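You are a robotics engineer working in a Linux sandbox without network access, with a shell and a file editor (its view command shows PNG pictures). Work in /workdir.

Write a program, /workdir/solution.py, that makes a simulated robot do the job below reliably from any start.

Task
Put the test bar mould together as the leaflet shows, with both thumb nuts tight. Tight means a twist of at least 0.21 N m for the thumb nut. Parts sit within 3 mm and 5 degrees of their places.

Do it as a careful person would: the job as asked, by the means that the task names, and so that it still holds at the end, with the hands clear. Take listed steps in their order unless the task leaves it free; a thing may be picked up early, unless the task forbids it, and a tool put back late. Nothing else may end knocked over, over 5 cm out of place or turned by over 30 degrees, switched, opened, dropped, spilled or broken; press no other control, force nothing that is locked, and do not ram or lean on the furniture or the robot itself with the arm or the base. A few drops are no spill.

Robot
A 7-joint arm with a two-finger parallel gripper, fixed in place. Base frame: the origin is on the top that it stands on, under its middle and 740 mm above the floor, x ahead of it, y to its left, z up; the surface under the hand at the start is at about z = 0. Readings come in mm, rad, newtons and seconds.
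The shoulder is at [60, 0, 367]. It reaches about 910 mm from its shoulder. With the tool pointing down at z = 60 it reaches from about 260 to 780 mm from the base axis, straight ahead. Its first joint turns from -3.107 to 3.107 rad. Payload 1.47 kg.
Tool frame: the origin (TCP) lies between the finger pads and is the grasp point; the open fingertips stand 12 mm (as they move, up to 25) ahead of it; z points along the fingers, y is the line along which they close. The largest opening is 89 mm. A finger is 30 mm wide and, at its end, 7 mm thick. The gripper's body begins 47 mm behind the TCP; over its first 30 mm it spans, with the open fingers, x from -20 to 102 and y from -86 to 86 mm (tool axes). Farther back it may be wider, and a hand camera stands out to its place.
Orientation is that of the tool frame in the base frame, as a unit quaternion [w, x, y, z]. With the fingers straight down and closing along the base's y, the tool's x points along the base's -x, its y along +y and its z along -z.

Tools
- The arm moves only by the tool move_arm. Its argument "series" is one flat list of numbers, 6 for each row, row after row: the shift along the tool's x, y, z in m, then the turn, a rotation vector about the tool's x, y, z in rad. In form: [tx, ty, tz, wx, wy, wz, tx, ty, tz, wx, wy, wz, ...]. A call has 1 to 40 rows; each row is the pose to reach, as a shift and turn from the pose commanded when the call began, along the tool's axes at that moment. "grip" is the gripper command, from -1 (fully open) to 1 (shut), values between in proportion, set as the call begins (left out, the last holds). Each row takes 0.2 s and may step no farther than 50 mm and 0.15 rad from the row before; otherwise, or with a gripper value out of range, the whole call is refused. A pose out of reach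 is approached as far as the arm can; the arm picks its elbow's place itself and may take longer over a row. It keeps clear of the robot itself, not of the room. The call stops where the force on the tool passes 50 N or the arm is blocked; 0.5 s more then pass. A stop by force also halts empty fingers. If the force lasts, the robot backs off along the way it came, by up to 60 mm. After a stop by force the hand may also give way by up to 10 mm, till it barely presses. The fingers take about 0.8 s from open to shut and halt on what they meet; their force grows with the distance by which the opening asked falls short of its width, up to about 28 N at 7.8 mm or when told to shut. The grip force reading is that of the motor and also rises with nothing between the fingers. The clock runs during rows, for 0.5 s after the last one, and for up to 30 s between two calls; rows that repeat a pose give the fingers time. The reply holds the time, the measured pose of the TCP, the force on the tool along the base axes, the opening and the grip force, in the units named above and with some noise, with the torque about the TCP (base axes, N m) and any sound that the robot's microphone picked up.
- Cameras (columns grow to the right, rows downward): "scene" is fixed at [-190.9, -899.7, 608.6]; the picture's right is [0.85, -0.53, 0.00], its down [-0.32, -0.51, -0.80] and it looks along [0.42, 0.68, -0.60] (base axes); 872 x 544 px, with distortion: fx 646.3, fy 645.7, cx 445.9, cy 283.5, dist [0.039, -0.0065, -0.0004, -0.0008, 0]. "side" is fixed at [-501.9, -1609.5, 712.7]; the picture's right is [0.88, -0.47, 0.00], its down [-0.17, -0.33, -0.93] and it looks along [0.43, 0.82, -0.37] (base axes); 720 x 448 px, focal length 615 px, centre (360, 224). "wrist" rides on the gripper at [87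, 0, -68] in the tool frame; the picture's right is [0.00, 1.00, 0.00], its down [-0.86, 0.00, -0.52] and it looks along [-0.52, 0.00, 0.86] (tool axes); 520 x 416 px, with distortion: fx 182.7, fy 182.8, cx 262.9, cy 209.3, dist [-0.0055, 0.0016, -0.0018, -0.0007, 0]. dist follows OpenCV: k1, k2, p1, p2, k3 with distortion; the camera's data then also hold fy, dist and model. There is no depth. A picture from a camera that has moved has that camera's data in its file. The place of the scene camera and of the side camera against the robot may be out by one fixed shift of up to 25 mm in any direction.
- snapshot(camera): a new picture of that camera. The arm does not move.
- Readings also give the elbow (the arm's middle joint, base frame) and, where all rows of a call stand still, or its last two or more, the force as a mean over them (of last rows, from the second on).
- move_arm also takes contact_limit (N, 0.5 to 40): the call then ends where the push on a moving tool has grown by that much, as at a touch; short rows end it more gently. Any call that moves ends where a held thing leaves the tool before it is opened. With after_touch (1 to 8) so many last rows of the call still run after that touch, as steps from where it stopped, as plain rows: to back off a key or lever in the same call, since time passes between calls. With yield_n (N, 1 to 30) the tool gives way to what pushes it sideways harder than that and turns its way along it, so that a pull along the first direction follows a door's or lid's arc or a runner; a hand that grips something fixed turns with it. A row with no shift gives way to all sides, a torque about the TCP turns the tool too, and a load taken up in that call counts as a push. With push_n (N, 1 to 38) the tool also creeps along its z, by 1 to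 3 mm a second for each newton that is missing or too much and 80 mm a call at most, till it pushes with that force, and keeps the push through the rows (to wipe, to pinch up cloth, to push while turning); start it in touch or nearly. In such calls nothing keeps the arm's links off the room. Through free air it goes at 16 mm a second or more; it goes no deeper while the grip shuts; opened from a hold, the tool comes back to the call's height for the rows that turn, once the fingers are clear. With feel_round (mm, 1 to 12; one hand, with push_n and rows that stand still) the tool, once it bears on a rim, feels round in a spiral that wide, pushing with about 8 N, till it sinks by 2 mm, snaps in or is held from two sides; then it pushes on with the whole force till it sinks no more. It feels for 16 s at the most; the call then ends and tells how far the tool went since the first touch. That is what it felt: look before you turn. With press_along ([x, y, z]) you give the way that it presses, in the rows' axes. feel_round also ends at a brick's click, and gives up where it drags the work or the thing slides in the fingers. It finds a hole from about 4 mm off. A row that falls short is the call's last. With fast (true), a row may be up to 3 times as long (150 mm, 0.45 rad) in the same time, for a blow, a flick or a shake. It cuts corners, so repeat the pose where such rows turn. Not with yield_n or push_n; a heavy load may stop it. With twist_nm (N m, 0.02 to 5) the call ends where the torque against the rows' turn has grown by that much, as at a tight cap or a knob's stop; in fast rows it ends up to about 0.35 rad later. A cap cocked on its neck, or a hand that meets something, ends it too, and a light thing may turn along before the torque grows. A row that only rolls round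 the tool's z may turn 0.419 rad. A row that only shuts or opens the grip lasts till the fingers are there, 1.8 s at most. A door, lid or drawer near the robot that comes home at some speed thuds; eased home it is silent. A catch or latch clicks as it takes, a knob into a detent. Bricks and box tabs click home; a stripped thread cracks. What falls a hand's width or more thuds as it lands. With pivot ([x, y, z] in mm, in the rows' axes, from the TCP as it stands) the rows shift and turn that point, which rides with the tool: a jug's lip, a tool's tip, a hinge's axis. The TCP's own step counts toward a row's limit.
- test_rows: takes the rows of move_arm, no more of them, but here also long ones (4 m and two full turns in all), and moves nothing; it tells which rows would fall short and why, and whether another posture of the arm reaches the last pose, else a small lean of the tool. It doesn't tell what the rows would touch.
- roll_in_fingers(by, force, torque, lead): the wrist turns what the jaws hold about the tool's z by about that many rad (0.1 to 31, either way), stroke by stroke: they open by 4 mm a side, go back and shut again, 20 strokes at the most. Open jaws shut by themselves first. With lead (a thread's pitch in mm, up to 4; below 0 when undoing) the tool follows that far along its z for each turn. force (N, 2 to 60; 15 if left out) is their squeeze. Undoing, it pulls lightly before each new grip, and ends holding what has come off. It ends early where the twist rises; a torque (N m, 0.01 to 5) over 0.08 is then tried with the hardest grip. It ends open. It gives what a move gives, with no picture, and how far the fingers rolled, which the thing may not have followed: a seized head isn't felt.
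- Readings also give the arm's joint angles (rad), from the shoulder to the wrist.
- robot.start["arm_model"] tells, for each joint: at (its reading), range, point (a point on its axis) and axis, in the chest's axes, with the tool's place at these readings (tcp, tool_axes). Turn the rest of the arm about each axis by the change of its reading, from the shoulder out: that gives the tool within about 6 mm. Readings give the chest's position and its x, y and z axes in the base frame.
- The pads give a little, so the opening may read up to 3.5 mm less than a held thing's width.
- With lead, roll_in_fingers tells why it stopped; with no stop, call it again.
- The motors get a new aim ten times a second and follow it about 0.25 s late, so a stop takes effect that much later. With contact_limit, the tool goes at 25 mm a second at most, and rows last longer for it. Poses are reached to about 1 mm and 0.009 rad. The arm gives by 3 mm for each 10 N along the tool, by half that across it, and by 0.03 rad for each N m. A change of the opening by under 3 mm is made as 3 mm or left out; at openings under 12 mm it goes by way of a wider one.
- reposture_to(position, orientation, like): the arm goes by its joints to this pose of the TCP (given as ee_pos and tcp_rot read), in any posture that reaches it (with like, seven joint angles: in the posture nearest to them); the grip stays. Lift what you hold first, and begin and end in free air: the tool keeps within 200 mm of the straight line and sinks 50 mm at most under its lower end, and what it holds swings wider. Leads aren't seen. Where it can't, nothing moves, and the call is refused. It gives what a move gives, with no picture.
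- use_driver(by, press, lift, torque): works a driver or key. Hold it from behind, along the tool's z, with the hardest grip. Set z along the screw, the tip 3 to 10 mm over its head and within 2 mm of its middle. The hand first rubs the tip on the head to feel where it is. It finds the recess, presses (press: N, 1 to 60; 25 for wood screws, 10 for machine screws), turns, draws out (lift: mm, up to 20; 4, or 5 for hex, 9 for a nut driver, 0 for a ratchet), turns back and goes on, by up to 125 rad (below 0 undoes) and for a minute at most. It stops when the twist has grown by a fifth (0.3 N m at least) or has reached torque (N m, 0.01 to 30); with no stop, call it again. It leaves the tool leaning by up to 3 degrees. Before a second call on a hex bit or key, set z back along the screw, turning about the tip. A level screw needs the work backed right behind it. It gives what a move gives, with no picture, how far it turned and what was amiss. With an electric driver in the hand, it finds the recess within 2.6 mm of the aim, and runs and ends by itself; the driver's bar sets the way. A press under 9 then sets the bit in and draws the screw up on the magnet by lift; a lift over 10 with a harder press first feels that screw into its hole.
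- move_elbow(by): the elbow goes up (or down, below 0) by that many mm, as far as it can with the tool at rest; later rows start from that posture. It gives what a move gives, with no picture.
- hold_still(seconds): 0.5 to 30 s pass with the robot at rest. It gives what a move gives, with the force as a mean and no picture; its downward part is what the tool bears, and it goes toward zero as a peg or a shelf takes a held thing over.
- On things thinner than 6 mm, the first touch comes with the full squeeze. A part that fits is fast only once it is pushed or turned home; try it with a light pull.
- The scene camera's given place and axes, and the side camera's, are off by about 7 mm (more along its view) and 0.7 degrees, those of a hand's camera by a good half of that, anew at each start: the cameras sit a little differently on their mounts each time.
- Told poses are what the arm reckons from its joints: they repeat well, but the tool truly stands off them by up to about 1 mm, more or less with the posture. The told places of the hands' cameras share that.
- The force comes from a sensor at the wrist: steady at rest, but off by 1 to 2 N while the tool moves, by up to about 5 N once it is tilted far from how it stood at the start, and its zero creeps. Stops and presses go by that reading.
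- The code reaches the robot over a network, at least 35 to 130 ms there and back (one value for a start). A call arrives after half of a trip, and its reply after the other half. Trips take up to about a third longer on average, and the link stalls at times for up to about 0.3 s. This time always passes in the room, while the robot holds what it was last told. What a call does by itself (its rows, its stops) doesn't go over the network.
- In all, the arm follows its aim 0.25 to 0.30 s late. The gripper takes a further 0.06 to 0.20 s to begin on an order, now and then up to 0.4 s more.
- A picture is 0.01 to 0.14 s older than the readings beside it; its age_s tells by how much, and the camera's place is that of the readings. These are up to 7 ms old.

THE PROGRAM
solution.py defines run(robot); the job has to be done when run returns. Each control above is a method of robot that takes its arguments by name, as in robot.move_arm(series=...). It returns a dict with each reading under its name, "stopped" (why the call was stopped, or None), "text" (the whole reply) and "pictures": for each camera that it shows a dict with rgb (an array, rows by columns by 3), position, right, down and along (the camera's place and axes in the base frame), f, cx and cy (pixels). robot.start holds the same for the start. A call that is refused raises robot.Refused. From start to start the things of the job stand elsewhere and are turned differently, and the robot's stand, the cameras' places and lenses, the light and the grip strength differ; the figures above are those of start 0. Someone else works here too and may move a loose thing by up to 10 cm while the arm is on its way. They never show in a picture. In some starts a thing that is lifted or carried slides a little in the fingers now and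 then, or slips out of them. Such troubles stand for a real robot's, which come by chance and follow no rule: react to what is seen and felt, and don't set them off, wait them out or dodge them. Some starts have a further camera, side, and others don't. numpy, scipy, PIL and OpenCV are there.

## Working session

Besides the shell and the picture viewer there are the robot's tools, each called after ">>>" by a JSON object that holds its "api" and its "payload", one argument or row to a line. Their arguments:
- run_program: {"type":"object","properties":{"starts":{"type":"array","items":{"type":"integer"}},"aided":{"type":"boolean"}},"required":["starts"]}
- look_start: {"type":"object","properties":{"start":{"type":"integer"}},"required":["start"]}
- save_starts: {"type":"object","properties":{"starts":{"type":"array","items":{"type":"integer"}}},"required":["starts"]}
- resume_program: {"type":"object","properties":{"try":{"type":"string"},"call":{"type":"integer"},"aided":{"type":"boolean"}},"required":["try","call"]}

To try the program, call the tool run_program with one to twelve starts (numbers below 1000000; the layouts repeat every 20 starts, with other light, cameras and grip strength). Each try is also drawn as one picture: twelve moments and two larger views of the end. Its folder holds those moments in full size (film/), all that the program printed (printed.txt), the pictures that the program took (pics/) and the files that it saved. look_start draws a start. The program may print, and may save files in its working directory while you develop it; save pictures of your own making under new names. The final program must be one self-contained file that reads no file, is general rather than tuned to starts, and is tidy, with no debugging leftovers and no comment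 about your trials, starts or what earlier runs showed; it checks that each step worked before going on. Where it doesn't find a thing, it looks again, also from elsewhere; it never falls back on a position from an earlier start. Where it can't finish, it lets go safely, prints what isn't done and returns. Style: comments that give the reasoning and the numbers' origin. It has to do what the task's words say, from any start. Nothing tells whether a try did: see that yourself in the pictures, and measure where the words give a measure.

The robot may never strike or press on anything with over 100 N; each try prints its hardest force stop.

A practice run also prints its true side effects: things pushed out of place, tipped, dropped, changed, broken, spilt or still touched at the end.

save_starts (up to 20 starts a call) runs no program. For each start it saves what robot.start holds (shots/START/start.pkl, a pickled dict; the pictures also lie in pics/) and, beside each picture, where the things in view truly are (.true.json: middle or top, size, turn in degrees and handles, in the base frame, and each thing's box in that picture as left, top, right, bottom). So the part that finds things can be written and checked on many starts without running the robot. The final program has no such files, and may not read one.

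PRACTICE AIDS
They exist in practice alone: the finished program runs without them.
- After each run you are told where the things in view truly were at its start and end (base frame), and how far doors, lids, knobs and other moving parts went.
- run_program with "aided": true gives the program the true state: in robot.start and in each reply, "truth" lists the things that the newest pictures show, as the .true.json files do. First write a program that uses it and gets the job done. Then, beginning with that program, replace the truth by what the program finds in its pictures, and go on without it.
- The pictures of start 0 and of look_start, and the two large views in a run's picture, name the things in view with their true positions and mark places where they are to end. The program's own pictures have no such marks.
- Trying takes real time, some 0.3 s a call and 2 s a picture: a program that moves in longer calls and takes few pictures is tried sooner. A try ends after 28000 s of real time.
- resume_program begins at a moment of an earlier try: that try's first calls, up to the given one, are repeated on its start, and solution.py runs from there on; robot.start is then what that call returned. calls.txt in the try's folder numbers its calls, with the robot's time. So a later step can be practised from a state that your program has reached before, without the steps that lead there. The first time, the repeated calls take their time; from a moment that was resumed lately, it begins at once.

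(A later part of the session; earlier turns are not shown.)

```bash
cd /workdir; ls runs | tail -12; cat runs/025_start5/log.txt | cut -c1-220
```

```text
020_start7
021_start13
022_start0
023_start17
023_start5
023_start7
023_start8
024_start8
025_start14
025_start4
025_start5
025_start7
pins [-65.7 -47.6]
mount [0.23 2.57 -10.65|-0.003 0.000 0.001] plate (549.9,-240.5,-0.0|-179.9) [0, 0, 0, 0, 0]
== end bar @55.6 
plan 1.8 (692.8,-321.1,-0.0|-89.5) [24.32 0.00 -30.38|0.000 0.150 0.000] (77.0,0.0,18.0|90.0) 0
confirm 1.00 151 [-0.24 -0.95 0.00|-0.000 0.000 0.001] 2
confirm 0.99 108 [-0.17 -0.05 0.71|-0.001 -0.001 -0.001] 2
grip 34.0 [0.2 0.  0.5] [-0.53 -0.16 0.94|-0.001 0.001 -0.005]
hand [-0.14 -0.16 -0.15|-0.000 0.002 -0.000] 0.98 68 plate [0.45 -1.24 0.77|0.000 0.000 0.001] 0.97 112
hand [-0.08 -0.17 -0.13|-0.000 0.000 -0.001] 0.94 68 plate [0.40 -1.25 0.74|-0.000 -0.000 0.000] 0.82 48
down 35.0 in short 0.2 [-0.4 -3.9  0.7] [0.93 0.40 0.05|-0.000 -0.005 -0.004] False
plate [-1.24 -0.54 -0.71|-0.000 0.000 -0.002] 0.94 94
sits end bar [0.14 -0.99 1.52|0.000 0.002 0.002] 0.99 124
== end bar @103.7 
plan 6.6 (775.7,-309.6,-0.0|-82.8) [-43.13 0.00 -38.62|0.000 0.500 0.000] (-77.0,0.0,18.0|-90.0) 0
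confirm 0.98 149 [-0.50 -0.85 0.00|0.000 -0.000 -0.000] 2
confirm 0.00 147 [0.30 0.36 -0.07|-0.000 -0.000 0.000] 2
lost end bar (774.8,-309.2,-0.0|-82.8) 0.00 147
Trying again: a part is no longer where it was
== setback @115.8 
search [ 775. -309.   -0.] [0, 0, 0, 0, 0] (689.9,-278.3,0.0|-80.6)
plan 3.2 (689.9,-278.3,0.0|-80.6) [38.32 0.00 -30.38|-0.235 -0.000 -3.133] (-77.0,0.0,18.0|-90.0) 0
confirm 0.92 151 [0.11 1.17 0.00|-0.000 -0.000 -0.002] 2
confirm 0.95 134 [-0.15 0.37 1.59|-0.000 -0.004 0.001] 2
grip 34.0 [-0.7  0.6  0.1] [-0.38 -0.39 1.52|-0.002 0.003 -0.002]
hand [0.30 0.23 -0.35|-0.000 -0.002 -0.003] 0.93 116 plate [-0.38 0.43 0.90|0.001 -0.008 -0.003] 0.97 220
hand [0.27 0.27 -0.38|-0.000 -0.001 -0.003] 0.91 116 plate [-0.42 0.63 0.81|0.004 -0.008 -0.002] 0.89 141
down 0.5 in short 0.5 [-0.5 -0.1  0.1] [-0.54 -0.04 0.48|-0.003 -0.001 0.002] False
plate [-0.45 0.54 0.92|0.001 -0.004 -0.003] 0.93 224
sits end bar [-0.68 -0.22 0.44|-0.000 0.003 0.000] 0.98 133
== divider @164.4 
plan 0.7 (357.4,-387.4,11.5|-163.9) [0.00 0.00 -39.67|0.000 0.000 0.000] (0.0,-52.0,18.0|180.0) 0
confirm 1.00 76 [-0.49 -1.21 0.00|-0.000 -0.000 -0.002] 5
confirm 1.00 76 [0.07 0.09 0.44|0.000 0.000 0.001] 5
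grip 5.9 [0.3 0.1 0.4] [-0.18 -0.52 -0.00|-0.000 0.000 -0.002]
hand [-0.15 0.11 -0.30|-0.000 0.005 -0.001] 0.90 34 plate [-0.83 0.61 0.89|-0.002 0.000 -0.006] 0.93 236
hand [-0.06 0.10 -0.20|-0.000 0.003 -0.002] 0.97 34 plate [-0.10 0.73 0.69|-0.001 -0.007 -0.006] 0.87 255
end 1 along 0.8 True level False in short -0.3 [-1.4  0.9  2.4] [0.66 -0.09 -0.31|0.001 0.001 -0.001] False
plate [-0.35 0.74 0.94|-0.003 -0.006 -0.005] 0.89 292
sits divider [-0.18 0.54 -0.79|-0.000 0.002 -0.003] 1.00 68
== divider @196.1 
plan 2.0 (322.0,-264.0,11.5|16.1) [7.00 0.00 -39.67|0.000 0.000 0.000] (0.0,-26.0,18.0|180.0) 0
confirm 1.00 73 [-0.31 0.13 0.00|0.000 0.000 -0.004] 7
confirm 1.00 74 [0.48 0.15 0.96|-0.000 0.001 0.002] 7
grip 5.9 [0.3 0.  0.2] [-0.50 0.06 0.48|-0.001 0.001 -0.003]
hand [-0.16 0.14 -0.12|0.000 0.004 0.000] 0.90 30 plate [-1.39 0.62 1.54|-0.005 -0.001 -0.003] 0.93 217
hand [-0.12 0.05 -0.08|0.000 0.004 -0.000] 1.00 30 plate [-0.79 0.75 1.22|-0.003 -0.007 -0.005] 0.90 197
end 1 along 1.2 True level False in short -0.8 [-2.4  0.   2.5] [0.99 -0.16 -0.85|0.003 -0.003 -0.004] False
plate [-0.59 0.70 0.98|-0.003 -0.005 -0.004] 0.91 231
sits divider [-0.23 -0.08 0.51|0.000 -0.002 -0.008] 1.00 70
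== divider @228.6 
plan 2.3 (348.6,-356.5,11.5|16.1) [-6.48 0.00 -41.64|0.000 -0.150 0.000] (0.0,0.0,18.0|180.0) 0
confirm 1.00 76 [0.16 0.67 0.00|-0.000 0.000 0.001] 3
confirm 1.00 74 [0.35 0.12 0.90|0.000 0.002 -0.003] 3
grip 5.9 [-0.2  0.   0.5] [0.23 0.10 0.74|-0.002 0.000 0.000]
hand [-0.21 0.00 -0.14|0.000 0.005 -0.001] 0.94 38 plate [-1.14 0.76 0.80|-0.005 -0.003 -0.002] 0.91 266
hand [-0.24 -0.02 -0.14|0.000 0.006 -0.000] 1.00 38 plate [-0.53 0.43 0.52|-0.004 -0.009 -0.003] 0.83 282
end -1 along 2.6 False level False in short -0.4 [2.6 1.4 2.1] [-1.99 -0.09 -0.40|0.002 -0.002 0.003] False
plate [-0.59 0.75 1.12|-0.004 -0.009 -0.002] 0.85 313
sits divider [-0.78 0.25 0.29|-0.000 -0.002 -0.004] 0.97 70
== divider @264.3 
plan 2.1 (339.7,-325.7,11.5|-163.8) [-0.52 0.00 -41.64|0.000 0.150 0.000] (0.0,26.0,18.0|180.0) 0
confirm 1.00 68 [-0.43 -0.99 -0.00|0.000 -0.000 -0.003] 4
confirm 0.93 74 [-0.29 -0.03 0.70|-0.000 0.001 0.001] 4
grip 5.9 [-0.1  0.2  0.5] [0.92 0.08 1.38|0.000 0.003 0.006]
hand [-0.18 0.20 0.07|-0.000 0.008 -0.000] 0.93 34 plate [-0.57 0.46 1.05|-0.004 -0.001 -0.003] 0.94 195
hand [0.05 0.08 -1.47|-0.000 -0.008 0.000] 1.00 34 plate [-0.36 0.58 0.57|-0.005 -0.005 -0.002] 0.93 231
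end 1 along 1.0 True level False in short 0.5 [-0.8  0.2  1. ] [0.97 -0.44 0.49|0.001 -0.006 0.002] True
plate [-0.57 1.16 1.22|-0.002 -0.006 -0.002] 0.97 259
sits divider [0.83 -0.05 0.21|0.000 -0.000 -0.001] 0.99 68
== divider @302.1 
plan 1.9 (330.8,-294.9,11.5|16.1) [0.00 0.00 -39.67|0.000 0.000 0.000] (0.0,52.0,18.0|0.0) 0
confirm 1.00 76 [0.27 0.53 0.00|0.000 0.000 -0.001] 3
confirm 1.00 75 [0.18 -0.31 0.76|0.000 0.001 0.000] 3
grip 5.9 [-0.1  0.4  0.4] [0.24 0.20 0.64|-0.002 -0.000 0.001]
hand [-0.23 -0.57 -0.17|0.000 0.004 0.000] 1.00 34 plate [0.13 0.18 0.69|-0.002 0.006 -0.002] 0.94 328
hand [-0.27 -0.59 -0.12|0.000 0.001 0.000] 1.00 34 plate [0.11 0.07 0.62|-0.000 0.005 -0.003] 0.87 255
end -1 along 3.0 False level False in short -0.8 [-0.3  0.2  2.1] [-2.39 0.01 -0.76|-0.001 -0.004 0.000] False
plate [0.08 0.14 0.61|-0.002 0.003 -0.002] 0.91 291
sits divider [-1.24 0.42 -0.16|-0.000 -0.001 -0.004] 0.97 68
== stop block @336.6 
plan 0.7 (191.9,-231.6,-0.0|-8.0) [0.00 0.00 -54.00|0.000 0.000 0.000] (40.0,-39.0,18.0|-90.0) 0
confirm 1.00 50 [0.05 0.33 0.00|0.000 -0.000 0.010] 5
confirm 0.98 50 [-0.00 0.09 0.40|-0.001 -0.000 0.001] 5
grip 18.4 [ 0.  -0.1  0.6] [-0.33 0.14 0.73|-0.001 -0.001 0.002]
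hand [-0.35 -0.05 0.28|0.000 -0.006 -0.000] 1.00 26 plate [0.10 1.34 1.82|0.002 -0.003 -0.004] 0.87 321
hand [0.43 0.00 0.55|0.000 -0.017 -0.000] 1.00 26 plate [-0.09 1.35 1.76|0.005 0.004 -0.004] 0.88 239
down -0.7 in short -0.7 [0.  0.9 1. ] [0.22 0.22 -0.71|0.002 0.003 0.002] True
plate [-0.31 0.34 1.66|0.001 0.009 0.000] 0.91 247
sits stop block [-0.07 -0.04 0.46|0.000 0.000 -0.003] 1.00 34
== stop block @363.5 
plan 1.4 (281.2,-157.6,-0.0|9.5) [1.45 0.00 -57.32|0.000 -0.300 0.000] (15.0,-13.0,18.0|-90.0) 0
confirm 1.00 50 [-0.05 -0.23 -0.00|0.000 0.000 0.008] 3
confirm 1.00 50 [0.40 0.19 1.05|0.002 -0.001 0.012] 3
grip 18.4 [ 0.2 -0.1  0.9] [-0.58 -0.87 1.73|0.001 -0.001 0.015]
hand [-0.75 -0.11 -0.13|-0.000 0.005 0.000] 1.00 30 plate [-0.23 0.27 1.89|-0.002 0.001 -0.001] 0.81 370
hand [-0.79 -0.14 -0.15|0.000 0.004 0.000] 1.00 30 plate [-0.22 -0.01 1.79|-0.000 -0.001 -0.003] 0.84 303
down -0.8 in short -0.8 [-1.3  0.6  3.7] [0.42 -0.93 -0.79|-0.001 -0.003 0.001] False
plate [-0.60 -0.25 2.01|0.002 -0.001 0.000] 0.86 295
sits stop block [-0.69 -1.11 -0.94|0.002 -0.001 -0.006] 1.00 34
== stop block @389.4 
plan 1.4 (184.1,-158.2,0.0|-87.8) [1.45 0.00 -57.32|0.000 -0.300 0.000] (-10.0,13.0,18.0|-90.0) 0
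confirm 1.00 50 [-0.31 0.40 0.00|0.000 0.000 0.016] 3
confirm 1.00 50 [0.31 0.09 0.91|0.000 -0.002 0.003] 3
grip 18.4 [-0.1 -0.2  0.8] [-0.30 -0.12 1.07|0.002 -0.001 0.006]
hand [0.15 -0.26 -0.15|0.000 -0.012 -0.000] 1.00 31 plate [-0.34 0.13 1.86|-0.002 -0.003 -0.003] 0.87 320
hand [0.02 -0.26 -0.29|0.000 -0.011 -0.000] 1.00 33 plate [-0.39 0.15 2.02|-0.001 -0.002 -0.002] 0.84 306
down -0.6 in short -0.6 [-0.6 -0.1  2.9] [0.21 -0.01 -0.60|-0.000 -0.004 0.001] False
plate [-0.40 0.50 1.68|0.001 0.000 -0.002] 0.82 307
sits stop block [-0.19 -1.08 -0.92|0.001 0.000 0.002] 1.00 34
== clamp strap @415.4 
plan 2.5 (759.1,-130.5,0.0|-119.9) [1.13 0.00 -28.08|0.000 -0.150 0.000] (77.0,0.0,40.0|90.0) 0
confirm 1.00 124 [0.38 -0.75 0.00|0.000 0.000 -0.001] 2
confirm 1.00 132 [0.21 -0.32 0.88|-0.001 -0.000 -0.002] 2
grip 34.0 [-0.2 -0.2  0.9] [-0.31 -0.06 0.23|0.001 0.002 -0.004]
hand [-0.11 -0.14 -0.18|0.000 0.001 -0.003] 1.00 104 plate [0.16 1.22 1.43|0.002 0.000 0.000] 0.89 281
hand [-0.11 -0.17 -0.18|-0.000 0.001 -0.003] 1.00 104 plate [0.16 0.93 1.40|0.001 0.003 0.000] 0.77 186
down -0.1 in short -0.1 [-0.2  0.4  2.6] [-0.12 0.48 -0.14|-0.003 -0.001 0.001] False
plate [0.29 0.07 0.66|0.005 0.004 -0.010] 0.61 350
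sits clamp strap [1.77 0.39 -0.01|-0.000 0.002 0.015] 0.99 119
== clamp strap @444.7 
drag (870.5,-105.1,0.0|71.8) [-0.78 4.08 38.22|2.003 -1.657 0.731] [-161.   74.]
confirm 0.92 78 [-1.41 0.42 0.00|0.000 -0.000 -0.001] 1
press (865.7,-103.3,38.2|-8.1) [ 1.1 -0.7  4.5]
drawn (705.6,-30.0,38.2|-8.1) [ 1.6 -1.6  5.5] None
search [708. -33.   0.] [0, 0, 0, 0, 0] (710.6,-33.5,0.0|64.0)
plan 2.1 (710.6,-33.5,0.0|64.0) [0.00 0.00 -26.12|0.000 0.000 0.000] (-77.0,0.0,40.0|-90.0) 0
confirm 1.00 124 [-0.45 -0.13 0.00|0.000 0.000 0.001] 1
confirm 1.00 130 [0.38 0.27 0.94|0.000 0.004 -0.000] 1
grip 34.0 [ 0.2 -0.2  0.7] [-0.21 0.25 1.46|0.000 0.001 -0.001]
hand [-0.38 -0.12 -1.11|0.000 0.038 -0.002] 0.78 92 plate [-0.80 1.15 1.72|-0.001 0.002 -0.000] 0.90 317
hand [0.29 -0.13 -2.78|-0.000 -0.002 -0.002] 0.92 105 plate [-0.77 1.11 1.82|-0.000 0.001 -0.000] 0.96 161
down -0.1 in short -0.1 [-1.6  1.2  2.8] [0.26 -0.30 -0.09|-0.001 -0.001 0.001] False
plate [-0.11 1.01 0.86|-0.004 0.002 -0.002] 0.67 327
sits clamp strap [0.26 -0.95 0.10|0.001 0.004 0.005] 0.93 104
== thumb nut @512.7 
plan 2.1 (91.8,-316.1,0.0|30.0) [0.00 0.00 -30.82|0.000 0.000 0.000] (77.0,0.0,56.0|60.0) 0
confirm 0.88 39 [-0.13 -0.38 0.00|-0.000 -0.000 0.000] 2
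confirm 0.95 40 [-0.15 0.16 -0.15|-0.000 -0.000 -0.000] 2
grip 27.5 [0.  0.2 0.6] [-0.04 0.27 0.69|-0.002 -0.002 -0.001]
hand [0.06 -0.03 0.08|-0.000 0.004 -0.000] 1.00 30 plate [-0.34 0.69 1.13|0.002 0.000 0.004] 0.96 204
hand [0.06 -0.01 0.11|-0.000 0.005 -0.000] 1.00 30 plate [-0.32 0.53 0.99|-0.000 0.001 0.002] 0.85 217
down 6.4 in short 5.2 [-0.2  0.2  0.6] [-0.11 0.17 5.20|-0.003 0.000 -0.002] True
hand [0.28 -0.20 1.14|-0.000 0.024 0.000] 0.97 30 plate [-0.31 0.52 0.97|-0.001 0.001 0.002] 0.89 217
down 6.7 feel -2.2 : it sank and bears again, or is h in short -2.2 [0.8 0.  1.8] [-0.49 -0.72 -2.21|0.003 0.002 0.001] True
plate [-1.25 0.68 0.90|-0.005 0.006 0.001] 0.88 250
sits thumb nut [0.40 -1.12 0.49|0.000 -0.000 -0.000] 1.00 40
plate [0.06 1.20 0.81|0.004 -0.002 -0.000] 0.96 307
roll 4.0 (473.2,-239.4,84.0|-127.9) [ 0.1  0.6 -0.6  2.2  0.6  0.6  1.3] 39.2 None
roll 8.0 (473.3,-239.5,82.9|-127.8) [ 0.1  0.6 -0.6  2.2  0.6  0.6  1.2] 41.6 None
roll 12.0 (473.3,-239.5,82.8|-127.8) [ 0.1  0.6 -0.6  2.2  0.6  0.6  1.3] 40.8 None
roll 16.0 (472.9,-239.9,82.2|-127.8) [ 0.1  0.6 -0.6  2.2  0.7  0.6  1.2] 41.6 None
roll 20.0 (473.1,-239.5,81.4|-127.8) [ 0.1  0.6 -0.6  2.2  0.6  0.6  1.3] 39.2 None
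roll 24.0 (473.2,-239.6,80.1|-127.9) [ 0.1  0.6 -0.6  2.2  0.7  0.6  1.2] 38.9 None
roll 28.0 (473.1,-239.6,80.3|-127.8) [ 0.1  0.6 -0.6  2.2  0.7  0.6  1.2] 38.9 None
roll 32.0 (473.1,-239.4,79.2|-127.9) [ 0.1  0.6 -0.6  2.2  0.6  0.6  1.3] 38.9 None
roll 36.0 (473.4,-239.3,79.0|-127.7) [ 0.1  0.6 -0.6  2.2  0.7  0.6  1.2] 38.9 None
roll 40.0 (473.0,-239.5,77.9|-127.9) [ 0.1  0.6 -0.6  2.2  0.7  0.6  1.2] 38.9 None
roll 44.0 (473.6,-239.2,77.7|-127.9) [ 0.1  0.6 -0.6  2.2  0.7  0.6  1.2] 41.6 None
roll 47.0 (473.4,-240.3,77.4|-49.2) [-0.1  0.5 -0.4  2.2  0.5  0.5 -0. ] 42.1 the twist at the wrist rose to the torque asked for
grip 25.9 [-0.9  0.1  1.8] [ 0.2   0.   -0.13]
twist 0.5 (473.3,-240.4,77.4|-50.8)
twist 0.5900000000000001 (473.3,-240.4,77.3|-53.0)
twist 0.6 (473.3,-240.5,77.3|-55.0)
plate [-0.99 0.80 0.69|0.004 -0.005 -0.001] 0.95 243
sits thumb nut [0.75 -0.03 -0.02|0.000 0.001 0.000] 1.00 40
== thumb nut @737.1 
plan 2.2 (117.1,-237.8,-0.0|-70.1) [1.67 0.00 -32.78|0.000 -0.150 0.000] (-77.0,0.0,56.0|150.0) 0
confirm 1.00 38 [-0.25 0.82 -0.00|-0.000 -0.000 -0.000] 1
confirm 1.00 40 [-1.57 -0.12 -0.42|0.000 -0.000 0.000] 1
grip 28.1 [0.3 0.  0.8] [1.35 -0.67 -0.66|0.003 0.001 0.004]
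hand [0.50 -0.12 -0.27|-0.000 0.009 0.000] 0.97 31 plate [0.42 0.04 -0.06|0.003 -0.007 0.002] 0.91 264
hand [0.44 -0.16 -0.38|-0.000 0.007 0.000] 0.97 31 plate [0.16 0.38 0.45|-0.001 -0.004 -0.002] 0.94 292
down 7.3 feel -1.5 : it sank and bears again, or is h in short -1.5 [0.8 0.4 1.1] [-0.97 0.26 -1.51|0.001 0.001 -0.007] True
plate [0.54 0.25 0.17|-0.000 -0.007 -0.002] 0.89 316
sits thumb nut [0.19 -0.24 0.66|0.000 -0.001 -0.000] 1.00 42
plate [-0.64 0.59 0.67|-0.000 -0.003 -0.007] 0.95 291
roll 4.0 (627.4,-238.8,82.9|-118.2) [ 0.   0.9 -0.5  1.6  0.6  0.8  1.3] 41.6 None
roll 8.0 (627.4,-239.2,82.6|-118.2) [ 0.   0.9 -0.5  1.6  0.6  0.8  1.3] 39.2 None
roll 12.0 (626.9,-238.4,81.9|-118.0) [ 0.   0.9 -0.5  1.6  0.6  0.8  1.3] 38.9 None
roll 16.0 (627.3,-239.6,80.7|-118.2) [ 0.   0.9 -0.5  1.5  0.6  0.8  1.3] 38.9 None
roll 20.0 (627.0,-238.6,80.5|-118.2) [ 0.   0.9 -0.5  1.6  0.6  0.8  1.3] 39.2 None
roll 24.0 (627.5,-238.9,81.1|-118.2) [ 0.   0.9 -0.5  1.5  0.6  0.8  1.3] 38.9 None
roll 28.0 (626.8,-238.6,79.5|-118.2) [ 0.   0.9 -0.5  1.6  0.6  0.8  1.3] 38.9 None
roll 32.0 (627.4,-239.1,78.6|-118.0) [ 0.   0.9 -0.5  1.5  0.6  0.8  1.3] 40.0 None
roll 36.0 (627.0,-239.6,77.3|-118.2) [ 0.   0.9 -0.5  1.5  0.6  0.8  1.3] 38.9 None
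roll 40.0 (627.1,-239.4,76.9|-118.0) [ 0.   0.9 -0.5  1.5  0.6  0.8  1.3] 41.3 None
roll 44.0 (627.3,-239.0,76.3|-118.0) [ 0.   0.9 -0.5  1.5  0.6  0.8  1.3] 41.6 None
roll 47.1 (627.0,-240.5,76.1|-75.0) [-0.   0.9 -0.5  1.5  0.5  0.8  0.6] 40.8 the twist at the wrist rose to the torque asked for
grip 25.7 [0.3 0.2 1. ] [-0.17 -0.05  0.03]
twist 0.38 (627.0,-240.4,76.1|-76.7)
twist 0.43000000000000005 (627.0,-240.4,76.1|-78.9)
twist 0.48 (626.9,-240.4,76.1|-81.2)
plate [-0.17 -0.35 0.63|0.004 -0.001 0.003] 0.95 255
sits thumb nut [-0.06 0.95 -0.17|-0.001 0.000 0.000] 1.00 40
Done.
```

```bash
cd /workdir; cat runs/025_start7/log.txt | cut -c1-200; tail -20 runs/025_start7/printed.txt | cut -c1-300
```

```text
pins [-65.1 -43.3]
mount [-1.14 -0.93 -1.38|0.005 0.004 -0.000] plate (240.5,50.8,0.0|-90.1) [0, 0, 0, 0, 0]
== end bar @59.7 
plan 1.2 (204.3,307.5,-0.0|4.3) [3.37 0.00 -31.76|0.000 -0.300 0.000] (77.0,0.0,18.0|90.0) 0
confirm 1.00 151 [0.27 -0.92 0.00|0.000 0.000 -0.001] 4
confirm 0.91 142 [0.52 -0.15 1.07|-0.002 0.000 -0.001] 4
grip 34.0 [ 0.2 -0.5 -0.6] [0.04 0.39 1.55|0.001 -0.000 -0.006]
hand [0.30 -0.38 0.05|-0.001 0.001 -0.002] 1.00 119 plate [0.32 -0.87 -0.79|-0.003 0.003 0.010] 0.90 132
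hand [0.32 -0.39 0.05|-0.000 0.001 -0.002] 0.97 119 plate [-0.27 -0.43 -0.14|0.002 0.003 0.010] 0.84 106
down 1.9 in short 1.9 [ 0.3 -1.3 -2.9] [-0.30 -0.24 1.87|-0.001 0.003 -0.003] True
plate [-1.00 -1.05 -0.27|0.004 0.001 0.002] 0.92 157
sits end bar [0.90 -0.74 1.37|0.000 0.004 0.006] 1.00 132
== end bar @101.2 
plan 1.7 (200.7,230.3,0.0|4.7) [-16.00 0.00 -34.42|0.000 0.000 0.000] (-77.0,0.0,18.0|-90.0) 0
confirm 1.00 151 [0.16 -0.58 0.00|-0.000 0.000 0.000] 2
confirm 0.98 151 [0.32 -0.11 1.38|-0.001 0.001 -0.000] 2
grip 34.0 [-1.   0.3  1.1] [-0.04 -0.33 1.05|0.000 0.000 -0.002]
hand [0.25 -0.28 0.57|-0.000 -0.002 -0.000] 0.97 127 plate [-0.38 -0.76 0.61|-0.006 -0.001 0.001] 0.84 235
hand [0.23 -0.30 0.52|-0.000 -0.001 -0.000] 0.95 127 plate [-0.38 -0.88 0.52|-0.004 -0.001 0.001] 0.85 194
down 1.4 in short 1.4 [-0.2 -0.5 -2.4] [-0.59 -0.13 1.40|-0.003 -0.001 -0.001] True
plate [0.01 -0.81 0.44|-0.003 -0.003 -0.002] 0.84 246
sits end bar [0.91 -0.52 1.11|-0.001 0.002 0.002] 0.94 132
== divider @133.2 
plan 9.6 (296.4,-177.3,11.5|-129.9) [0.00 0.00 -39.67|0.000 0.000 0.000] (0.0,-52.0,33.0|180.0) 0
confirm 1.00 76 [-0.15 -0.14 0.00|-0.000 0.000 -0.003] 7
confirm 1.00 76 [0.27 -0.29 0.70|-0.001 0.002 0.005] 7
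grip 6.0 [-0.2 -0.2  0.3] [-0.60 -0.01 1.14|0.000 0.000 0.003]
REF [320.   9. 131.] [ 1.4 -0.2 -1.1  2.9  2.  -0.3  2.5] [ 0.8 -0.1 -0.8  2.8  1.4 -0.   2.1]
REF [409.   3. 173.] [ 1.5 -0.3 -1.3  2.7  1.9 -0.3  2.4] [ 0.8 -0.1 -0.8  2.8  1.4 -0.   2.1]
REF [296.  32. 127.] [ 1.5 -0.2 -1.1  2.9  2.2 -0.3  2.6] [ 1.  -0.2 -0.8  2.9  1.6 -0.1  2.3]
hand [-0.66 -0.19 0.00|0.000 0.007 0.001] 1.00 34 plate [0.14 -0.85 -0.11|0.005 -0.002 -0.000] 0.91 251
hand [-0.57 -0.33 0.16|0.000 0.006 0.000] 1.00 34 plate [0.20 -0.66 -0.16|0.005 -0.005 -0.001] 0.80 270
SHORT time_s: 196.8
ee_pos: [187.8, 51.0, 90.3]
tcp_rot: [0.036, 0.707, 0.705, -0.038]
force: [-0.2, -0.1, -0.3]
torque: [0.0, -0.03, 0.01]
finger_gap: 6.0
grasp_force: 28.0
joint angles: [3.007, -0.138, -2.171, 2.916, 2.456, -0.29, 3.081]
elbow: [135.0, 34.0, 653.0]
out of reach, approached as far as the
low end caught in short 12.4 [-0.2 -0.1 -0.3] [-3.48 -0.15 19.55|0.007 0.105 0.000] False
hand [-0.54 -0.34 0.19|0.000 0.005 0.000] 0.98 34 plate [0.10 -0.68 0.10|0.006 -0.004 -0.001] 0.82 271
SHORT time_s: 200.8
ee_pos: [186.3, 50.5, 91.3]
tcp_rot: [0.04, 0.707, 0.705, -0.035]
force: [-0.2, -0.3, -0.1]
torque: [0.03, -0.03, 0.02]
finger_gap: 6.0
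grasp_force: 27.1
joint angles: [3.019, -0.12, -2.171, 2.925, 2.471, -0.283, 3.081]
elbow: [129.0, 35.0, 654.0]
out of reach, approached as far as the
low end caught in short 13.3 [-0.2 -0.3 -0.1] [-3.67 0.44 20.42|-0.001 0.108 0.002] False
hand [-0.55 -0.34 0.17|0.000 0.005 0.000] 0.99 34 plate [0.23 -0.86 0.01|0.005 -0.005 -0.001] 0.81 270
SHORT time_s: 205.6
ee_pos: [187.1, 50.3, 90.0]
tcp_rot: [0.037, 0.703, 0.709, -0.034]
force: [-0.2, -0.3, -0.3]
torque: [0.03, -0.03, 0.01]
finger_gap: 6.0
grasp_force: 26.9
joint angles: [3.016, -0.124, -2.178, 2.925, 2.461, -0.276, 3.068]
elbow: [130.7, 33.9, 654.2]
out of reach, approached as far as t
low end caught in short 11.9 [-0.2 -0.3 -0.3] [-3.79 0.05 19.06|0.002 0.101 0.011] False
hand [-0.51 -0.33 0.22|0.000 0.005 0.000] 0.95 34 plate [0.01 -0.75 0.08|0.006 -0.003 -0.000] 0.76 268
SHORT time_s: 210.3
ee_pos: [187.4, 50.0, 91.2]
tcp_rot: [0.041, 0.71, 0.702, -0.035]
force: [0.1, -0.5, -0.3]
torque: [0.06, 0.02, 0.01]
finger_gap: 6.0
grasp_force: 27.0
joint angles: [3.068, -0.12, -2.227, 2.92, 2.482, -0.283, 3.072]
elbow: [130.1, 37.1, 653.9]
out of reach, approached as far as the ar
low end caught in short 13.4 [ 0.1 -0.5 -0.3] [-4.19 -0.43 20.57|-0.003 0.110 -0.009] False
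hand [-0.55 -0.33 0.15|0.000 0.006 0.001] 0.99 34 plate [0.18 -0.82 0.22|0.005 -0.004 -0.000] 0.83 268
SHORT time_s: 214.6
ee_pos: [186.8, 52.0, 90.4]
tcp_rot: [0.035, 0.708, 0.704, -0.039]
force: [-0.1, -0.3, -0.3]
torque: [0.02, -0.02, 0.01]
finger_gap: 6.0
grasp_force: 27.3
joint angles: [3.054, -0.136, -2.227, 2.908, 2.489, -0.29, 3.042]
elbow: [135.1, 35.0, 652.8]
out of reach, approached as far as th
low end caught in short 12.0 [-0.1 -0.3 -0.3] [-2.44 0.69 19.13|0.011 0.106 -0.003] False
hand [-0.55 -0.34 0.20|0.000 0.006 0.000] 0.95 34 plate [0.22 -0.83 0.19|0.005 -0.004 -0.000] 0.84 272
SHORT time_s: 218.6
ee_pos: [187.9, 49.3, 90.3]
tcp_rot: [0.039, 0.707, 0.706, -0.035]
force: [-0.2, -0.2, -0.1]
torque: [0.01, -0.03, 0.01]
finger_gap: 6.0
grasp_force: 27.0
joint angles: [3.061, -0.119, -2.227, 2.922, 2.475, -0.278, 3.061]
elbow: [130.0, 35.9, 654.0]
out of reach, approached as far as t
low end caught in short 12.3 [-0.2 -0.2 -0.1] [-4.90 -0.60 19.41|-0.000 0.106 0.001] False
hand [-0.54 -0.33 0.18|0.000 0.006 0.000] 0.98 34 plate [0.18 -0.90 -0.22|0.005 -0.004 -0.001] 0.81 270
SHORT time_s: 222.6
ee_pos: [186.3, 50.2, 90.6]
tcp_rot: [0.038, 0.707, 0.705, -0.039]
force: [-0.1, -0.4, -0.4]
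torque: [0.06, -0.02, 0.01]
finger_gap: 6.0
grasp_force: 26.8
joint angles: [3.06, -0.129, -2.227, 2.916, 2.485, -0.286, 3.049]
elbow: [132.9, 36.1, 653.1]
out of reach, approached as far as th
low end caught in short 12.4 [-0.1 -0.4 -0.4] [-4.19 1.16 19.59|0.006 0.110 0.003] False
hand [-0.53 -0.34 0.19|0.000 0.005 0.000] 0.95 34 plate [0.19 -0.77 -0.02|0.004 -0.005 -0.001] 0.84 270
SHORT time_s: 226.6
ee_pos: [187.9, 50.7, 89.6]
tcp_rot: [0.039, 0.709, 0.703, -0.035]
force: [-0.1, -0.5, -0.4]
torque: [0.06, -0.03, 0.01]
finger_gap: 6.0
grasp_force: 27.4
joint angles: [3.082, -0.126, -2.241, 2.92, 2.466, -0.278, 3.081]
elbow: [131.2, 36.9, 653.9]
out of reach, approached as far as th
low end caught in short 11.3 [-0.1 -0.5 -0.4] [-3.72 -0.73 18.47|-0.001 0.105 -0.005] False
Trying again: the divider did not go in
== setback @227.6 3
hand [-0.76 -0.17 -0.10|0.000 0.009 0.001] 0.99 34 plate [-0.40 -0.38 -0.29|0.005 -0.001 0.001] 0.89 250
hand [-0.59 -0.34 0.16|0.000 0.006 -0.000] 1.00 34 plate [-0.40 -0.64 0.21|0.005 -0.003 -0.001] 0.82 271
end 1 along 0.7 True level False in short -1.2 [ 0.  -0.7 -0.2] [0.61 0.25 -1.18|0.002 0.004 0.002] False
plate [-0.56 -0.35 0.02|0.001 -0.006 -0.003] 0.83 303
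sits divider [-0.09 -0.84 -0.75|0.000 0.002 0.005] 1.00 68
== divider @260.6 
plan 4.2 (345.6,-218.4,11.5|50.1) [8.19 0.00 -43.84|0.000 -0.500 0.000] (0.0,-26.0,18.0|180.0) 0
confirm 1.00 76 [0.18 0.35 -0.00|-0.000 0.000 -0.004] 5
confirm 0.99 76 [-1.04 -0.22 -0.03|0.000 -0.001 0.003] 5
grip 6.0 [-1.  -1.1 -0.3] [1.49 -0.05 -0.94|0.001 -0.004 -0.001]
hand [-0.98 0.11 -0.11|-0.000 0.011 0.001] 0.97 30 plate [-1.74 -1.11 0.52|-0.001 0.003 0.000] 0.90 300
hand [-0.89 0.01 0.88|-0.000 0.022 0.001] 0.91 32 plate [-1.17 -0.41 0.13|-0.001 -0.001 -0.000] 0.83 247
end 1 along -1.4 True level False in short -0.6 [-0.5 -0.9  0.5] [-1.69 0.11 -0.49|0.000 0.007 0.001] True
plate [-1.73 -0.96 0.41|-0.001 0.003 0.001] 0.88 296
sits divider [-0.34 0.34 -0.56|-0.000 -0.000 -0.003] 0.99 68
== divider @302.6 
plan 3.8 (271.7,-156.9,11.5|50.1) [19.96 0.00 -43.00|0.000 -0.300 0.000] (0.0,0.0,18.0|180.0) 0
confirm 1.00 76 [0.72 -0.00 0.00|-0.000 0.000 -0.000] 5
confirm 0.97 76 [-2.69 -0.17 -1.87|-0.000 0.000 -0.002] 5
grip 6.0 [-0.2 -1.   0. ] [1.99 -0.21 -3.30|0.000 0.004 -0.004]
hand [-0.39 -0.15 0.54|0.000 -0.004 0.001] 0.92 37 plate [-0.26 -0.45 -0.09|0.004 -0.008 0.003] 0.79 300
hand [-0.17 -0.08 0.28|0.000 -0.003 0.001] 0.90 38 plate [-0.60 -0.37 -0.02|0.004 -0.003 0.001] 0.81 296
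end 1 along -0.9 True level False in short -0.4 [-0.6 -2.8  0.6] [-1.59 -0.30 -0.40|0.000 -0.001 0.001] False
plate [-1.03 -0.49 0.65|0.001 -0.002 0.001] 0.93 316
sits divider [-0.39 0.31 -0.52|-0.000 0.001 -0.003] 1.00 62
== divider @336.5 
plan 3.0 (321.0,-197.9,11.5|50.2) [-8.04 0.00 -43.00|0.000 -0.300 0.000] (0.0,26.0,18.0|180.0) 0
confirm 1.00 77 [0.37 0.11 0.00|0.000 0.000 -0.000] 4
confirm 0.96 70 [0.29 0.14 1.12|0.000 0.001 -0.005] 4
grip 6.0 [-0.3 -0.8  0. ] [-0.87 0.60 1.60|-0.001 0.004 -0.009]
hand [-0.52 -0.32 -0.18|0.000 0.009 -0.001] 0.95 41 plate [-1.25 -0.41 0.80|-0.003 0.001 0.001] 0.92 302
hand [-0.28 -0.44 0.62|0.000 0.012 -0.001] 0.92 38 plate [-1.24 -0.42 0.78|-0.001 0.000 0.001] 0.89 217
end 1 along 1.5 True level False in short 0.8 [-0.5 -0.3  0.6] [0.97 -0.17 0.83|-0.000 0.002 -0.000] True
plate [-1.38 -0.29 0.91|-0.000 0.000 0.001] 0.91 232
sits divider [-0.23 -0.23 0.10|0.000 -0.002 -0.004] 0.97 70
== divider @369.0 
plan 2.5 (247.1,-136.3,11.5|-129.9) [-0.52 0.00 -41.64|0.000 0.150 0.000] (0.0,52.0,18.0|0.0) 0
confirm 1.00 68 [-0.40 -0.31 0.00|0.000 0.000 -0.002] 3
confirm 1.00 76 [0.03 0.23 1.07|-0.000 0.002 0.001] 3
grip 6.0 [-0.1 -0.7  0.3] [0.24 0.02 1.05|0.003 0.002 0.006]
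hand [-0.03 -0.43 0.23|0.000 0.002 0.001] 0.99 34 plate [-0.52 -0.43 0.88|0.004 0.005 0.001] 0.90 287
hand [0.14 -0.61 0.22|-0.000 0.004 -0.000] 1.00 34 plate [-0.27 -0.33 1.32|0.005 -0.000 0.003] 0.88 256
end -1 along 1.5 True level False in short -1.1 [-0.2 -3.3  1.4] [-1.25 -0.03 -1.07|-0.000 0.003 -0.002] False
plate [-0.53 -0.18 1.28|0.006 0.006 0.003] 0.90 285
sits divider [0.10 0.43 -0.25|-0.000 0.000 -0.002] 1.00 66
== stop block @404.6 
plan 2.7 (120.5,-317.7,0.0|-93.8) [2.24 0.00 -58.13|0.000 -0.500 0.000] (40.0,-39.0,18.0|90.0) 0
confirm 1.00 50 [-0.09 0.22 -0.00|0.000 0.000 0.011] 5
confirm 1.00 50 [-0.42 0.00 0.77|-0.000 0.001 -0.002] 5
grip 18.3 [0.7 0.  0.8] [0.33 -0.30 0.30|0.000 0.001 -0.001]
hand [0.80 -0.44 0.28|0.000 -0.002 -0.000] 1.00 33 plate [-0.33 0.71 1.10|0.001 0.002 0.003] 1.00 234
hand [0.23 -0.31 0.09|-0.000 -0.001 -0.000] 1.00 33 plate [-0.18 0.73 1.10|0.002 0.002 0.003] 0.92 183
down -0.3 in short -0.3 [-0.7 -1.6  0.1] [-0.08 0.21 -0.33|0.002 -0.003 -0.002] True
plate [0.03 0.68 0.97|0.001 0.002 0.003] 0.93 186
sits stop block [-0.58 0.88 0.18|-0.001 -0.001 -0.002] 1.00 34
== stop block @433.4 
plan 3.5 (186.7,-319.0,0.0|-95.2) [7.04 0.00 -52.82|0.000 -0.300 0.000] (15.0,-13.0,18.0|90.0) 0
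confirm 1.00 50 [-0.37 0.27 0.00|-0.000 0.000 0.017] 4
confirm 1.00 50 [-0.09 -0.46 0.61|-0.000 0.002 0.002] 4
grip 18.3 [0.7 0.  0.5] [0.58 -0.39 0.15|-0.001 0.004 0.004]
hand [-0.30 -0.37 0.07|0.000 -0.005 -0.000] 1.00 26 plate [-0.62 0.72 1.16|-0.000 0.002 0.002] 0.92 312
hand [-0.33 -0.40 0.05|0.000 -0.006 -0.000] 1.00 26 plate [-0.37 0.42 1.17|-0.000 0.003 0.002] 0.93 304
down -0.3 in short -0.3 [-0.7 -1.3  0.7] [-0.17 -0.43 -0.32|-0.004 -0.002 -0.001] True
plate [-0.34 0.33 1.14|-0.001 0.003 0.001] 0.91 304
sits stop block [0.05 0.52 -0.44|0.001 -0.000 -0.005] 1.00 34
== stop block @459.4 
plan 2.9 (133.5,-261.8,0.0|-34.4) [5.37 0.00 -55.96|0.000 -0.150 0.000] (-10.0,13.0,18.0|90.0) 0
confirm 1.00 50 [-0.01 0.36 0.00|0.000 -0.000 0.007] 3
confirm 1.00 50 [0.40 -0.34 1.06|0.001 -0.000 -0.002] 3
grip 18.3 [ 0.2 -0.7  0.5] [-0.14 -0.20 0.91|-0.001 -0.003 -0.003]
hand [-0.08 -0.44 -0.27|0.000 -0.001 -0.000] 0.97 29 plate [-0.44 0.54 1.68|-0.001 0.000 0.003] 0.93 309
hand [-0.08 -0.37 -0.29|-0.000 -0.001 -0.000] 1.00 28 plate [-0.24 0.41 1.48|-0.001 -0.000 0.003] 0.87 307
down -0.9 in short -0.9 [-0.2 -0.9  0.8] [-0.23 -0.47 -0.89|-0.004 0.000 -0.003] True
plate [-0.29 0.14 1.26|-0.001 0.001 0.004] 0.85 287
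sits stop block [0.08 0.70 -0.32|-0.000 -0.000 -0.003] 0.97 34
== clamp strap @484.4 
plan 2.8 (236.3,372.5,0.0|7.8) [1.00 0.00 -29.46|0.000 -0.300 0.000] (77.0,0.0,40.0|90.0) 0
confirm 0.99 132 [0.41 -0.88 0.00|0.000 0.000 -0.000] 2
confirm 1.00 132 [-0.20 -0.06 0.75|0.001 0.000 -0.001] 2
grip 34.0 [ 0.3 -1.3 -0.1] [0.31 -0.07 0.34|-0.000 0.001 -0.000]
hand [-0.13 -0.33 -0.07|0.000 0.003 -0.000] 1.00 100 plate [-0.43 0.85 1.18|0.001 0.002 0.003] 0.89 294
hand [-0.08 -0.32 -0.04|0.000 0.002 -0.000] 1.00 100 plate [-0.33 0.47 1.02|-0.000 0.002 0.002] 0.90 167
down 0.0 in short 0.0 [ 0.1 -0.9 -0.2] [-0.15 -0.38 0.02|0.003 0.002 -0.004] True
plate [-0.80 -0.12 0.63|-0.002 0.001 0.005] 0.54 328
sits clamp strap [0.19 -1.08 0.38|0.000 0.001 -0.008] 1.00 119
== clamp strap @509.0 
plan 2.3 (165.2,441.0,-0.0|-6.3) [1.13 0.00 -28.08|0.000 -0.150 0.000] (-77.0,0.0,40.0|90.0) 0
confirm 1.00 124 [0.06 -0.91 0.00|-0.000 0.000 -0.001] 1
confirm 1.00 132 [0.59 -0.11 0.91|0.000 0.001 -0.000] 1
grip 34.0 [ 0.  -0.8  0.3] [-0.23 -0.24 0.95|0.002 0.001 0.003]
hand [-0.12 -0.31 0.05|-0.000 0.003 0.002] 1.00 106 plate [-0.16 0.57 1.63|0.002 0.005 0.000] 0.93 263
hand [-0.06 -0.31 0.09|-0.000 0.002 0.002] 1.00 106 plate [-0.20 0.60 1.42|0.003 0.007 -0.000] 0.93 168
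down -1.2 in short -1.2 [ 0.2 -0.9 -0.6] [0.08 0.41 -1.23|-0.001 0.002 0.002] False
plate [-0.16 -0.03 1.25|-0.000 0.001 -0.005] 0.64 342
sits clamp strap [0.27 0.54 -0.29|-0.000 -0.001 0.008] 1.00 117
== thumb nut @536.4 
plan 2.8 (223.7,-405.2,-0.0|-59.7) [3.12 0.00 -34.14|0.000 -0.300 0.000] (77.0,0.0,56.0|90.0) 0
confirm 1.00 40 [-0.59 0.03 -0.00|0.000 -0.000 -0.000] 2
confirm 1.00 42 [-0.99 -0.23 0.30|0.000 0.000 0.000] 2
grip 28.0 [1.  1.  3.2] [0.95 -0.88 -1.07|0.001 -0.000 0.003]
hand [0.10 -0.31 0.02|-0.000 0.004 -0.000] 1.00 33 plate [0.18 0.66 0.99|0.003 0.002 0.002] 0.96 298
hand [0.11 -0.30 0.01|-0.000 0.004 -0.000] 1.00 33 plate [0.16 0.66 0.97|0.003 0.001 0.001] 0.94 267
down 6.8 feel -1.2 : it sank and bears again, or is h in short -1.2 [-1.5 -2.7  0.6] [-1.08 0.04 -1.23|-0.008 -0.003 0.002] True
plate [-0.01 -0.55 0.74|0.005 0.002 -0.002] 0.87 322
sits thumb nut [0.15 0.41 -0.44|-0.001 -0.000 0.000] 1.00 41
plate [-0.65 -0.44 1.14|0.002 0.001 0.001] 0.94 298
roll 2.6 (240.6,-26.8,83.3|-9.9) [ 1.   0.5 -1.4  3.  -1.8 -0.5  1.5] 40.7 None
roll 5.2 (230.0,-24.0,83.1|-9.8) [ 1.   0.5 -1.5  3.  -1.8 -0.5  1.5] 41.2 None
roll 7.8 (225.2,-22.3,83.7|-9.5) [ 1.   0.5 -1.5  3.  -1.8 -0.5  1.5] 38.8 None
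roll 10.4 (220.3,-21.9,83.2|-9.6) [ 1.   0.5 -1.5  3.  -1.8 -0.5  1.4] 38.8 None
REF [240. -26.  82.] [ 0.4  0.2 -0.8  2.8 -2.5 -0.3 -0.3] [ 1.   0.5 -1.5  3.  -1.8 -0.5  1.4]
  File "solution.py", line 1504, in assemble
    self.tighten(seat)
    ~~~~~~~~~~~~^^^^^^
  File "solution.py", line 1479, in tighten
    arm.go(shifted(target, z=-min(THREAD_LENGTH, rolled / (2 * PI) * THREAD_PITCH)), posture)
    ~~~~~~^^^^^^^^^^^^^^^^^^^^^^^^^^^^^^^^^^^^^^^^^^^^^^^^^^^^^^^^^^^^^^^^^^^^^^^^^^^^^^^^^^^
  File "solution.py", line 447, in go
    self.read(self.robot.reposture_to(position=goal[:3, 3].tolist(), orientation=turn.tolist(),
              ~~~~~~~~~~~~~~~~~~~~~~~^^^^^^^^^^^^^^^^^^^^^^^^^^^^^^^^^^^^^^^^^^^^^^^^^^^^^^^^^^
                                      like=posture.tolist()))
                                      ^^^^^^^^^^^^^^^^^^^^^^
  File "solution.py", line 1529, in f
    try: out = getattr(s.r, n)(**k)
               ~~~~~~~~~~~~~~~^^^^^
           ~~~~~~~~~~~~^^
Refused: it found no way there; nothing moved
```

```bash
cd /workdir; cat runs/025_start14/log.txt | cut -c1-220; echo; cat runs/025_start4/log.txt | cut -c1-220
```

```text
REF [ 149. -159.  330.] [-1.2 -0.8  0.1  2.7  0.1  1.6 -1. ] [-0.7 -0.7 -0.2  2.6 -0.   1.5 -1.7]
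pins [-65.1 -41.2]
mount [-1.27 6.15 6.74|-0.001 -0.002 0.002] plate (240.1,-50.3,0.0|-90.0) [0, 0, 0, 0, 0]
== end bar @78.8 1
plan 0.7 (333.8,211.9,0.0|3.5) [1.68 0.00 -30.38|0.000 -0.150 0.000] (77.0,0.0,18.0|90.0) 0
confirm 0.93 151 [-0.25 -1.07 0.00|0.000 0.000 -0.001] 3
confirm 1.00 142 [0.30 -0.13 1.78|-0.001 0.001 -0.000] 3
grip 33.9 [ 0.2 -0.4  2.3] [-0.89 -0.16 2.79|0.003 0.001 0.001]
hand [-0.24 -0.44 -0.04|-0.000 0.003 -0.001] 0.95 120 plate [0.08 -1.23 -0.56|-0.000 0.001 0.002] 0.99 108
hand [-0.30 -0.37 -0.12|-0.000 0.004 -0.001] 0.96 120 plate [-0.23 -0.93 0.04|0.004 0.004 0.002] 0.95 59
down 49.0 feel 1.9 : it sank and bears again, or is h in short 1.9 [ 0.2 -0.9 -2. ] [1.99 0.24 1.92|-0.002 -0.000 0.003] True
plate [-0.73 -0.00 0.62|0.002 -0.002 0.001] 0.93 108
sits end bar [1.15 -0.59 1.05|0.000 0.001 0.001] 1.00 132
== end bar @127.0 
plan 4.1 (211.5,109.9,-0.0|5.6) [9.61 0.00 -36.38|0.235 0.000 -3.133] (-77.0,0.0,18.0|-90.0) 0
confirm 0.85 149 [0.82 -0.39 0.00|-0.000 -0.000 -0.002] 2
confirm 0.96 151 [-0.65 0.27 2.11|-0.001 -0.004 0.001] 2
grip 33.9 [0.3 0.3 0.4] [-1.77 -0.85 1.97|-0.002 0.005 -0.004]
hand [1.03 0.40 -3.86|-0.000 -0.017 0.001] 0.97 130 plate [0.81 -0.02 0.95|0.003 -0.003 0.006] 0.97 148
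SHUN [ 1.  -0.2 -0.4  3.   2.4 -0.3 -1.9] can't take that pose from this posture; short by 44.0 mm and 0.0 rad; another posture of the arm reaches the last pose)
SHUN [ 0.4 -0.2 -0.1  2.9  2.8 -0.2 -2.4] can't take that pose from this posture; short by 40.0 mm and 0.0 rad; another posture of the arm reaches the last pose)
joints [ 0.44 -0.18 -0.05  2.94  2.82 -0.24 -2.45]
Trying again: no clear way to [229.  27. 123.]
== setback @153.0 
hand [1.06 0.38 -3.80|-0.000 -0.017 0.001] 0.97 130 plate [0.75 0.32 1.12|0.002 -0.005 0.005] 0.96 148
SHUN [ 1.  -0.2 -0.4  3.   2.4 -0.3 -1.8] would meet the robot's body; short by 47.0 mm and 0.0 rad; another posture of the arm reaches the last pose)
SHUN [ 0.4 -0.2 -0.   2.9  2.8 -0.2 -2.4] can't take that pose from this posture; short by 40.0 mm and 0.0 rad; another posture of the arm reaches the last pose)
joints [ 0.44 -0.17 -0.04  2.93  2.82 -0.24 -2.43]
Trying again: no clear way to [229.  27. 123.]
== setback @160.6 
hand [1.05 0.39 -3.72|-0.000 -0.017 0.001] 0.96 129 plate [0.58 -0.08 1.34|0.002 -0.004 0.004] 0.95 148
SHUN [ 1.  -0.2 -0.4  3.   2.4 -0.3 -1.8] can't take that pose from this posture; short by 44.0 mm and 0.0 rad; another posture of the arm reaches the last pose)
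SHUN [ 0.5 -0.2 -0.   2.9  2.8 -0.2 -2.4] can't take that pose from this posture; short by 40.0 mm and 0.0 rad; another posture of the arm reaches the last pose)
joints [ 0.45 -0.18 -0.04  2.94  2.8  -0.24 -2.41]
Trying again: no clear way to [229.  27. 123.]
== setback @171.1 
hand [1.06 0.37 -3.69|-0.000 -0.018 0.001] 0.97 128 plate [0.92 0.20 1.07|0.003 -0.005 0.005] 0.96 148
SHUN [ 1.  -0.2 -0.4  3.   2.4 -0.3 -1.8] would meet the robot's body; short by 47.0 mm and 0.0 rad; another posture of the arm reaches the last pose)
SHUN [ 0.5 -0.2 -0.1  2.9  2.8 -0.2 -2.4] can't take that pose from this posture; short by 40.0 mm and 0.0 rad; another posture of the arm reaches the last pose)
joints [ 0.48 -0.18 -0.06  2.94  2.78 -0.24 -2.38]
Trying again: no clear way to [229.  27. 123.]
== setback @181.5 
hand [1.07 0.39 -3.60|-0.001 -0.018 0.001] 0.97 128 plate [0.83 0.04 0.98|0.003 -0.005 0.005] 0.98 147
SHUN [ 1.  -0.2 -0.4  3.   2.4 -0.3 -1.8] would meet the robot's body; short by 47.0 mm and 0.0 rad; another posture of the arm reaches the last pose)
SHUN [ 0.5 -0.2 -0.   2.9  2.8 -0.2 -2.4] can't take that pose from this posture; short by 40.0 mm and 0.0 rad; another posture of the arm reaches the last pose)
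joints [ 0.46 -0.18 -0.04  2.94  2.79 -0.24 -2.39]
Trying again: no clear way to [229.  27. 123.]
== setback @188.9 
hand [1.07 0.39 -3.58|-0.001 -0.018 0.001] 0.98 128 plate [0.78 0.03 1.13|0.002 -0.005 0.005] 0.98 147
SHUN [ 1.  -0.2 -0.4  3.   2.4 -0.3 -1.8] can't take that pose from this posture; short by 44.0 mm and 0.0 rad; another posture of the arm reaches the last pose)
SHUN [ 0.6 -0.2 -0.1  3.   2.7 -0.2 -2.3] can't take that pose from this posture; short by 40.0 mm and 0.0 rad; another posture of the arm reaches the last pose)
joints [ 0.56 -0.18 -0.1   2.95  2.71 -0.24 -2.27]
Trying again: no clear way to [229.  27. 123.]
== setback @196.2 
Not done: a end bar could not be put in

pins [-60.6 -41.1]
mount [2.11 1.08 -1.61|-0.003 0.003 -0.005] plate (240.8,-149.7,-0.0|-90.1) [0, 0, 0, 0, 0]
== end bar @59.2 
plan 0.7 (313.3,6.5,-0.0|-10.7) [0.00 0.00 -28.42|0.000 0.000 0.000] (77.0,0.0,18.0|90.0) 0
confirm 1.00 143 [-0.83 -0.82 0.00|0.000 0.000 -0.001] 3
confirm 0.98 144 [0.67 -0.07 1.76|-0.001 0.000 -0.001] 3
grip 33.9 [ 0.7 -0.2  0.2] [-0.50 -0.55 1.74|0.005 -0.000 -0.003]
hand [0.36 -0.38 0.27|-0.000 -0.000 -0.002] 0.97 115 plate [-0.49 -1.21 -0.05|0.002 -0.000 0.002] 0.93 116
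hand [0.43 -0.39 0.30|-0.000 -0.002 -0.002] 0.92 115 plate [-0.55 -1.15 -0.00|0.003 0.001 0.001] 0.98 63
down 43.5 in short 1.8 [ 1.6 -1.4 -2.5] [0.84 -0.21 1.84|-0.000 0.000 -0.000] True
plate [-0.74 -0.52 0.29|0.005 0.000 -0.009] 0.92 111
sits end bar [0.89 -0.15 0.80|-0.001 0.003 0.011] 0.98 118
== end bar @101.5 
plan 3.3 (241.9,94.2,0.0|14.7) [9.68 0.00 -30.38|0.235 0.000 -3.133] (-77.0,0.0,18.0|-90.0) 0
confirm 0.88 149 [0.14 0.34 0.00|-0.000 -0.000 -0.000] 2
confirm 0.95 147 [-0.94 -0.10 1.87|-0.001 -0.002 0.000] 2
grip 33.9 [0.6 0.4 0.1] [-1.19 -0.38 1.96|0.000 0.004 0.000]
hand [0.56 0.33 0.14|-0.000 -0.004 -0.000] 0.93 117 plate [0.54 -1.57 0.85|0.000 -0.003 0.001] 0.98 154
```

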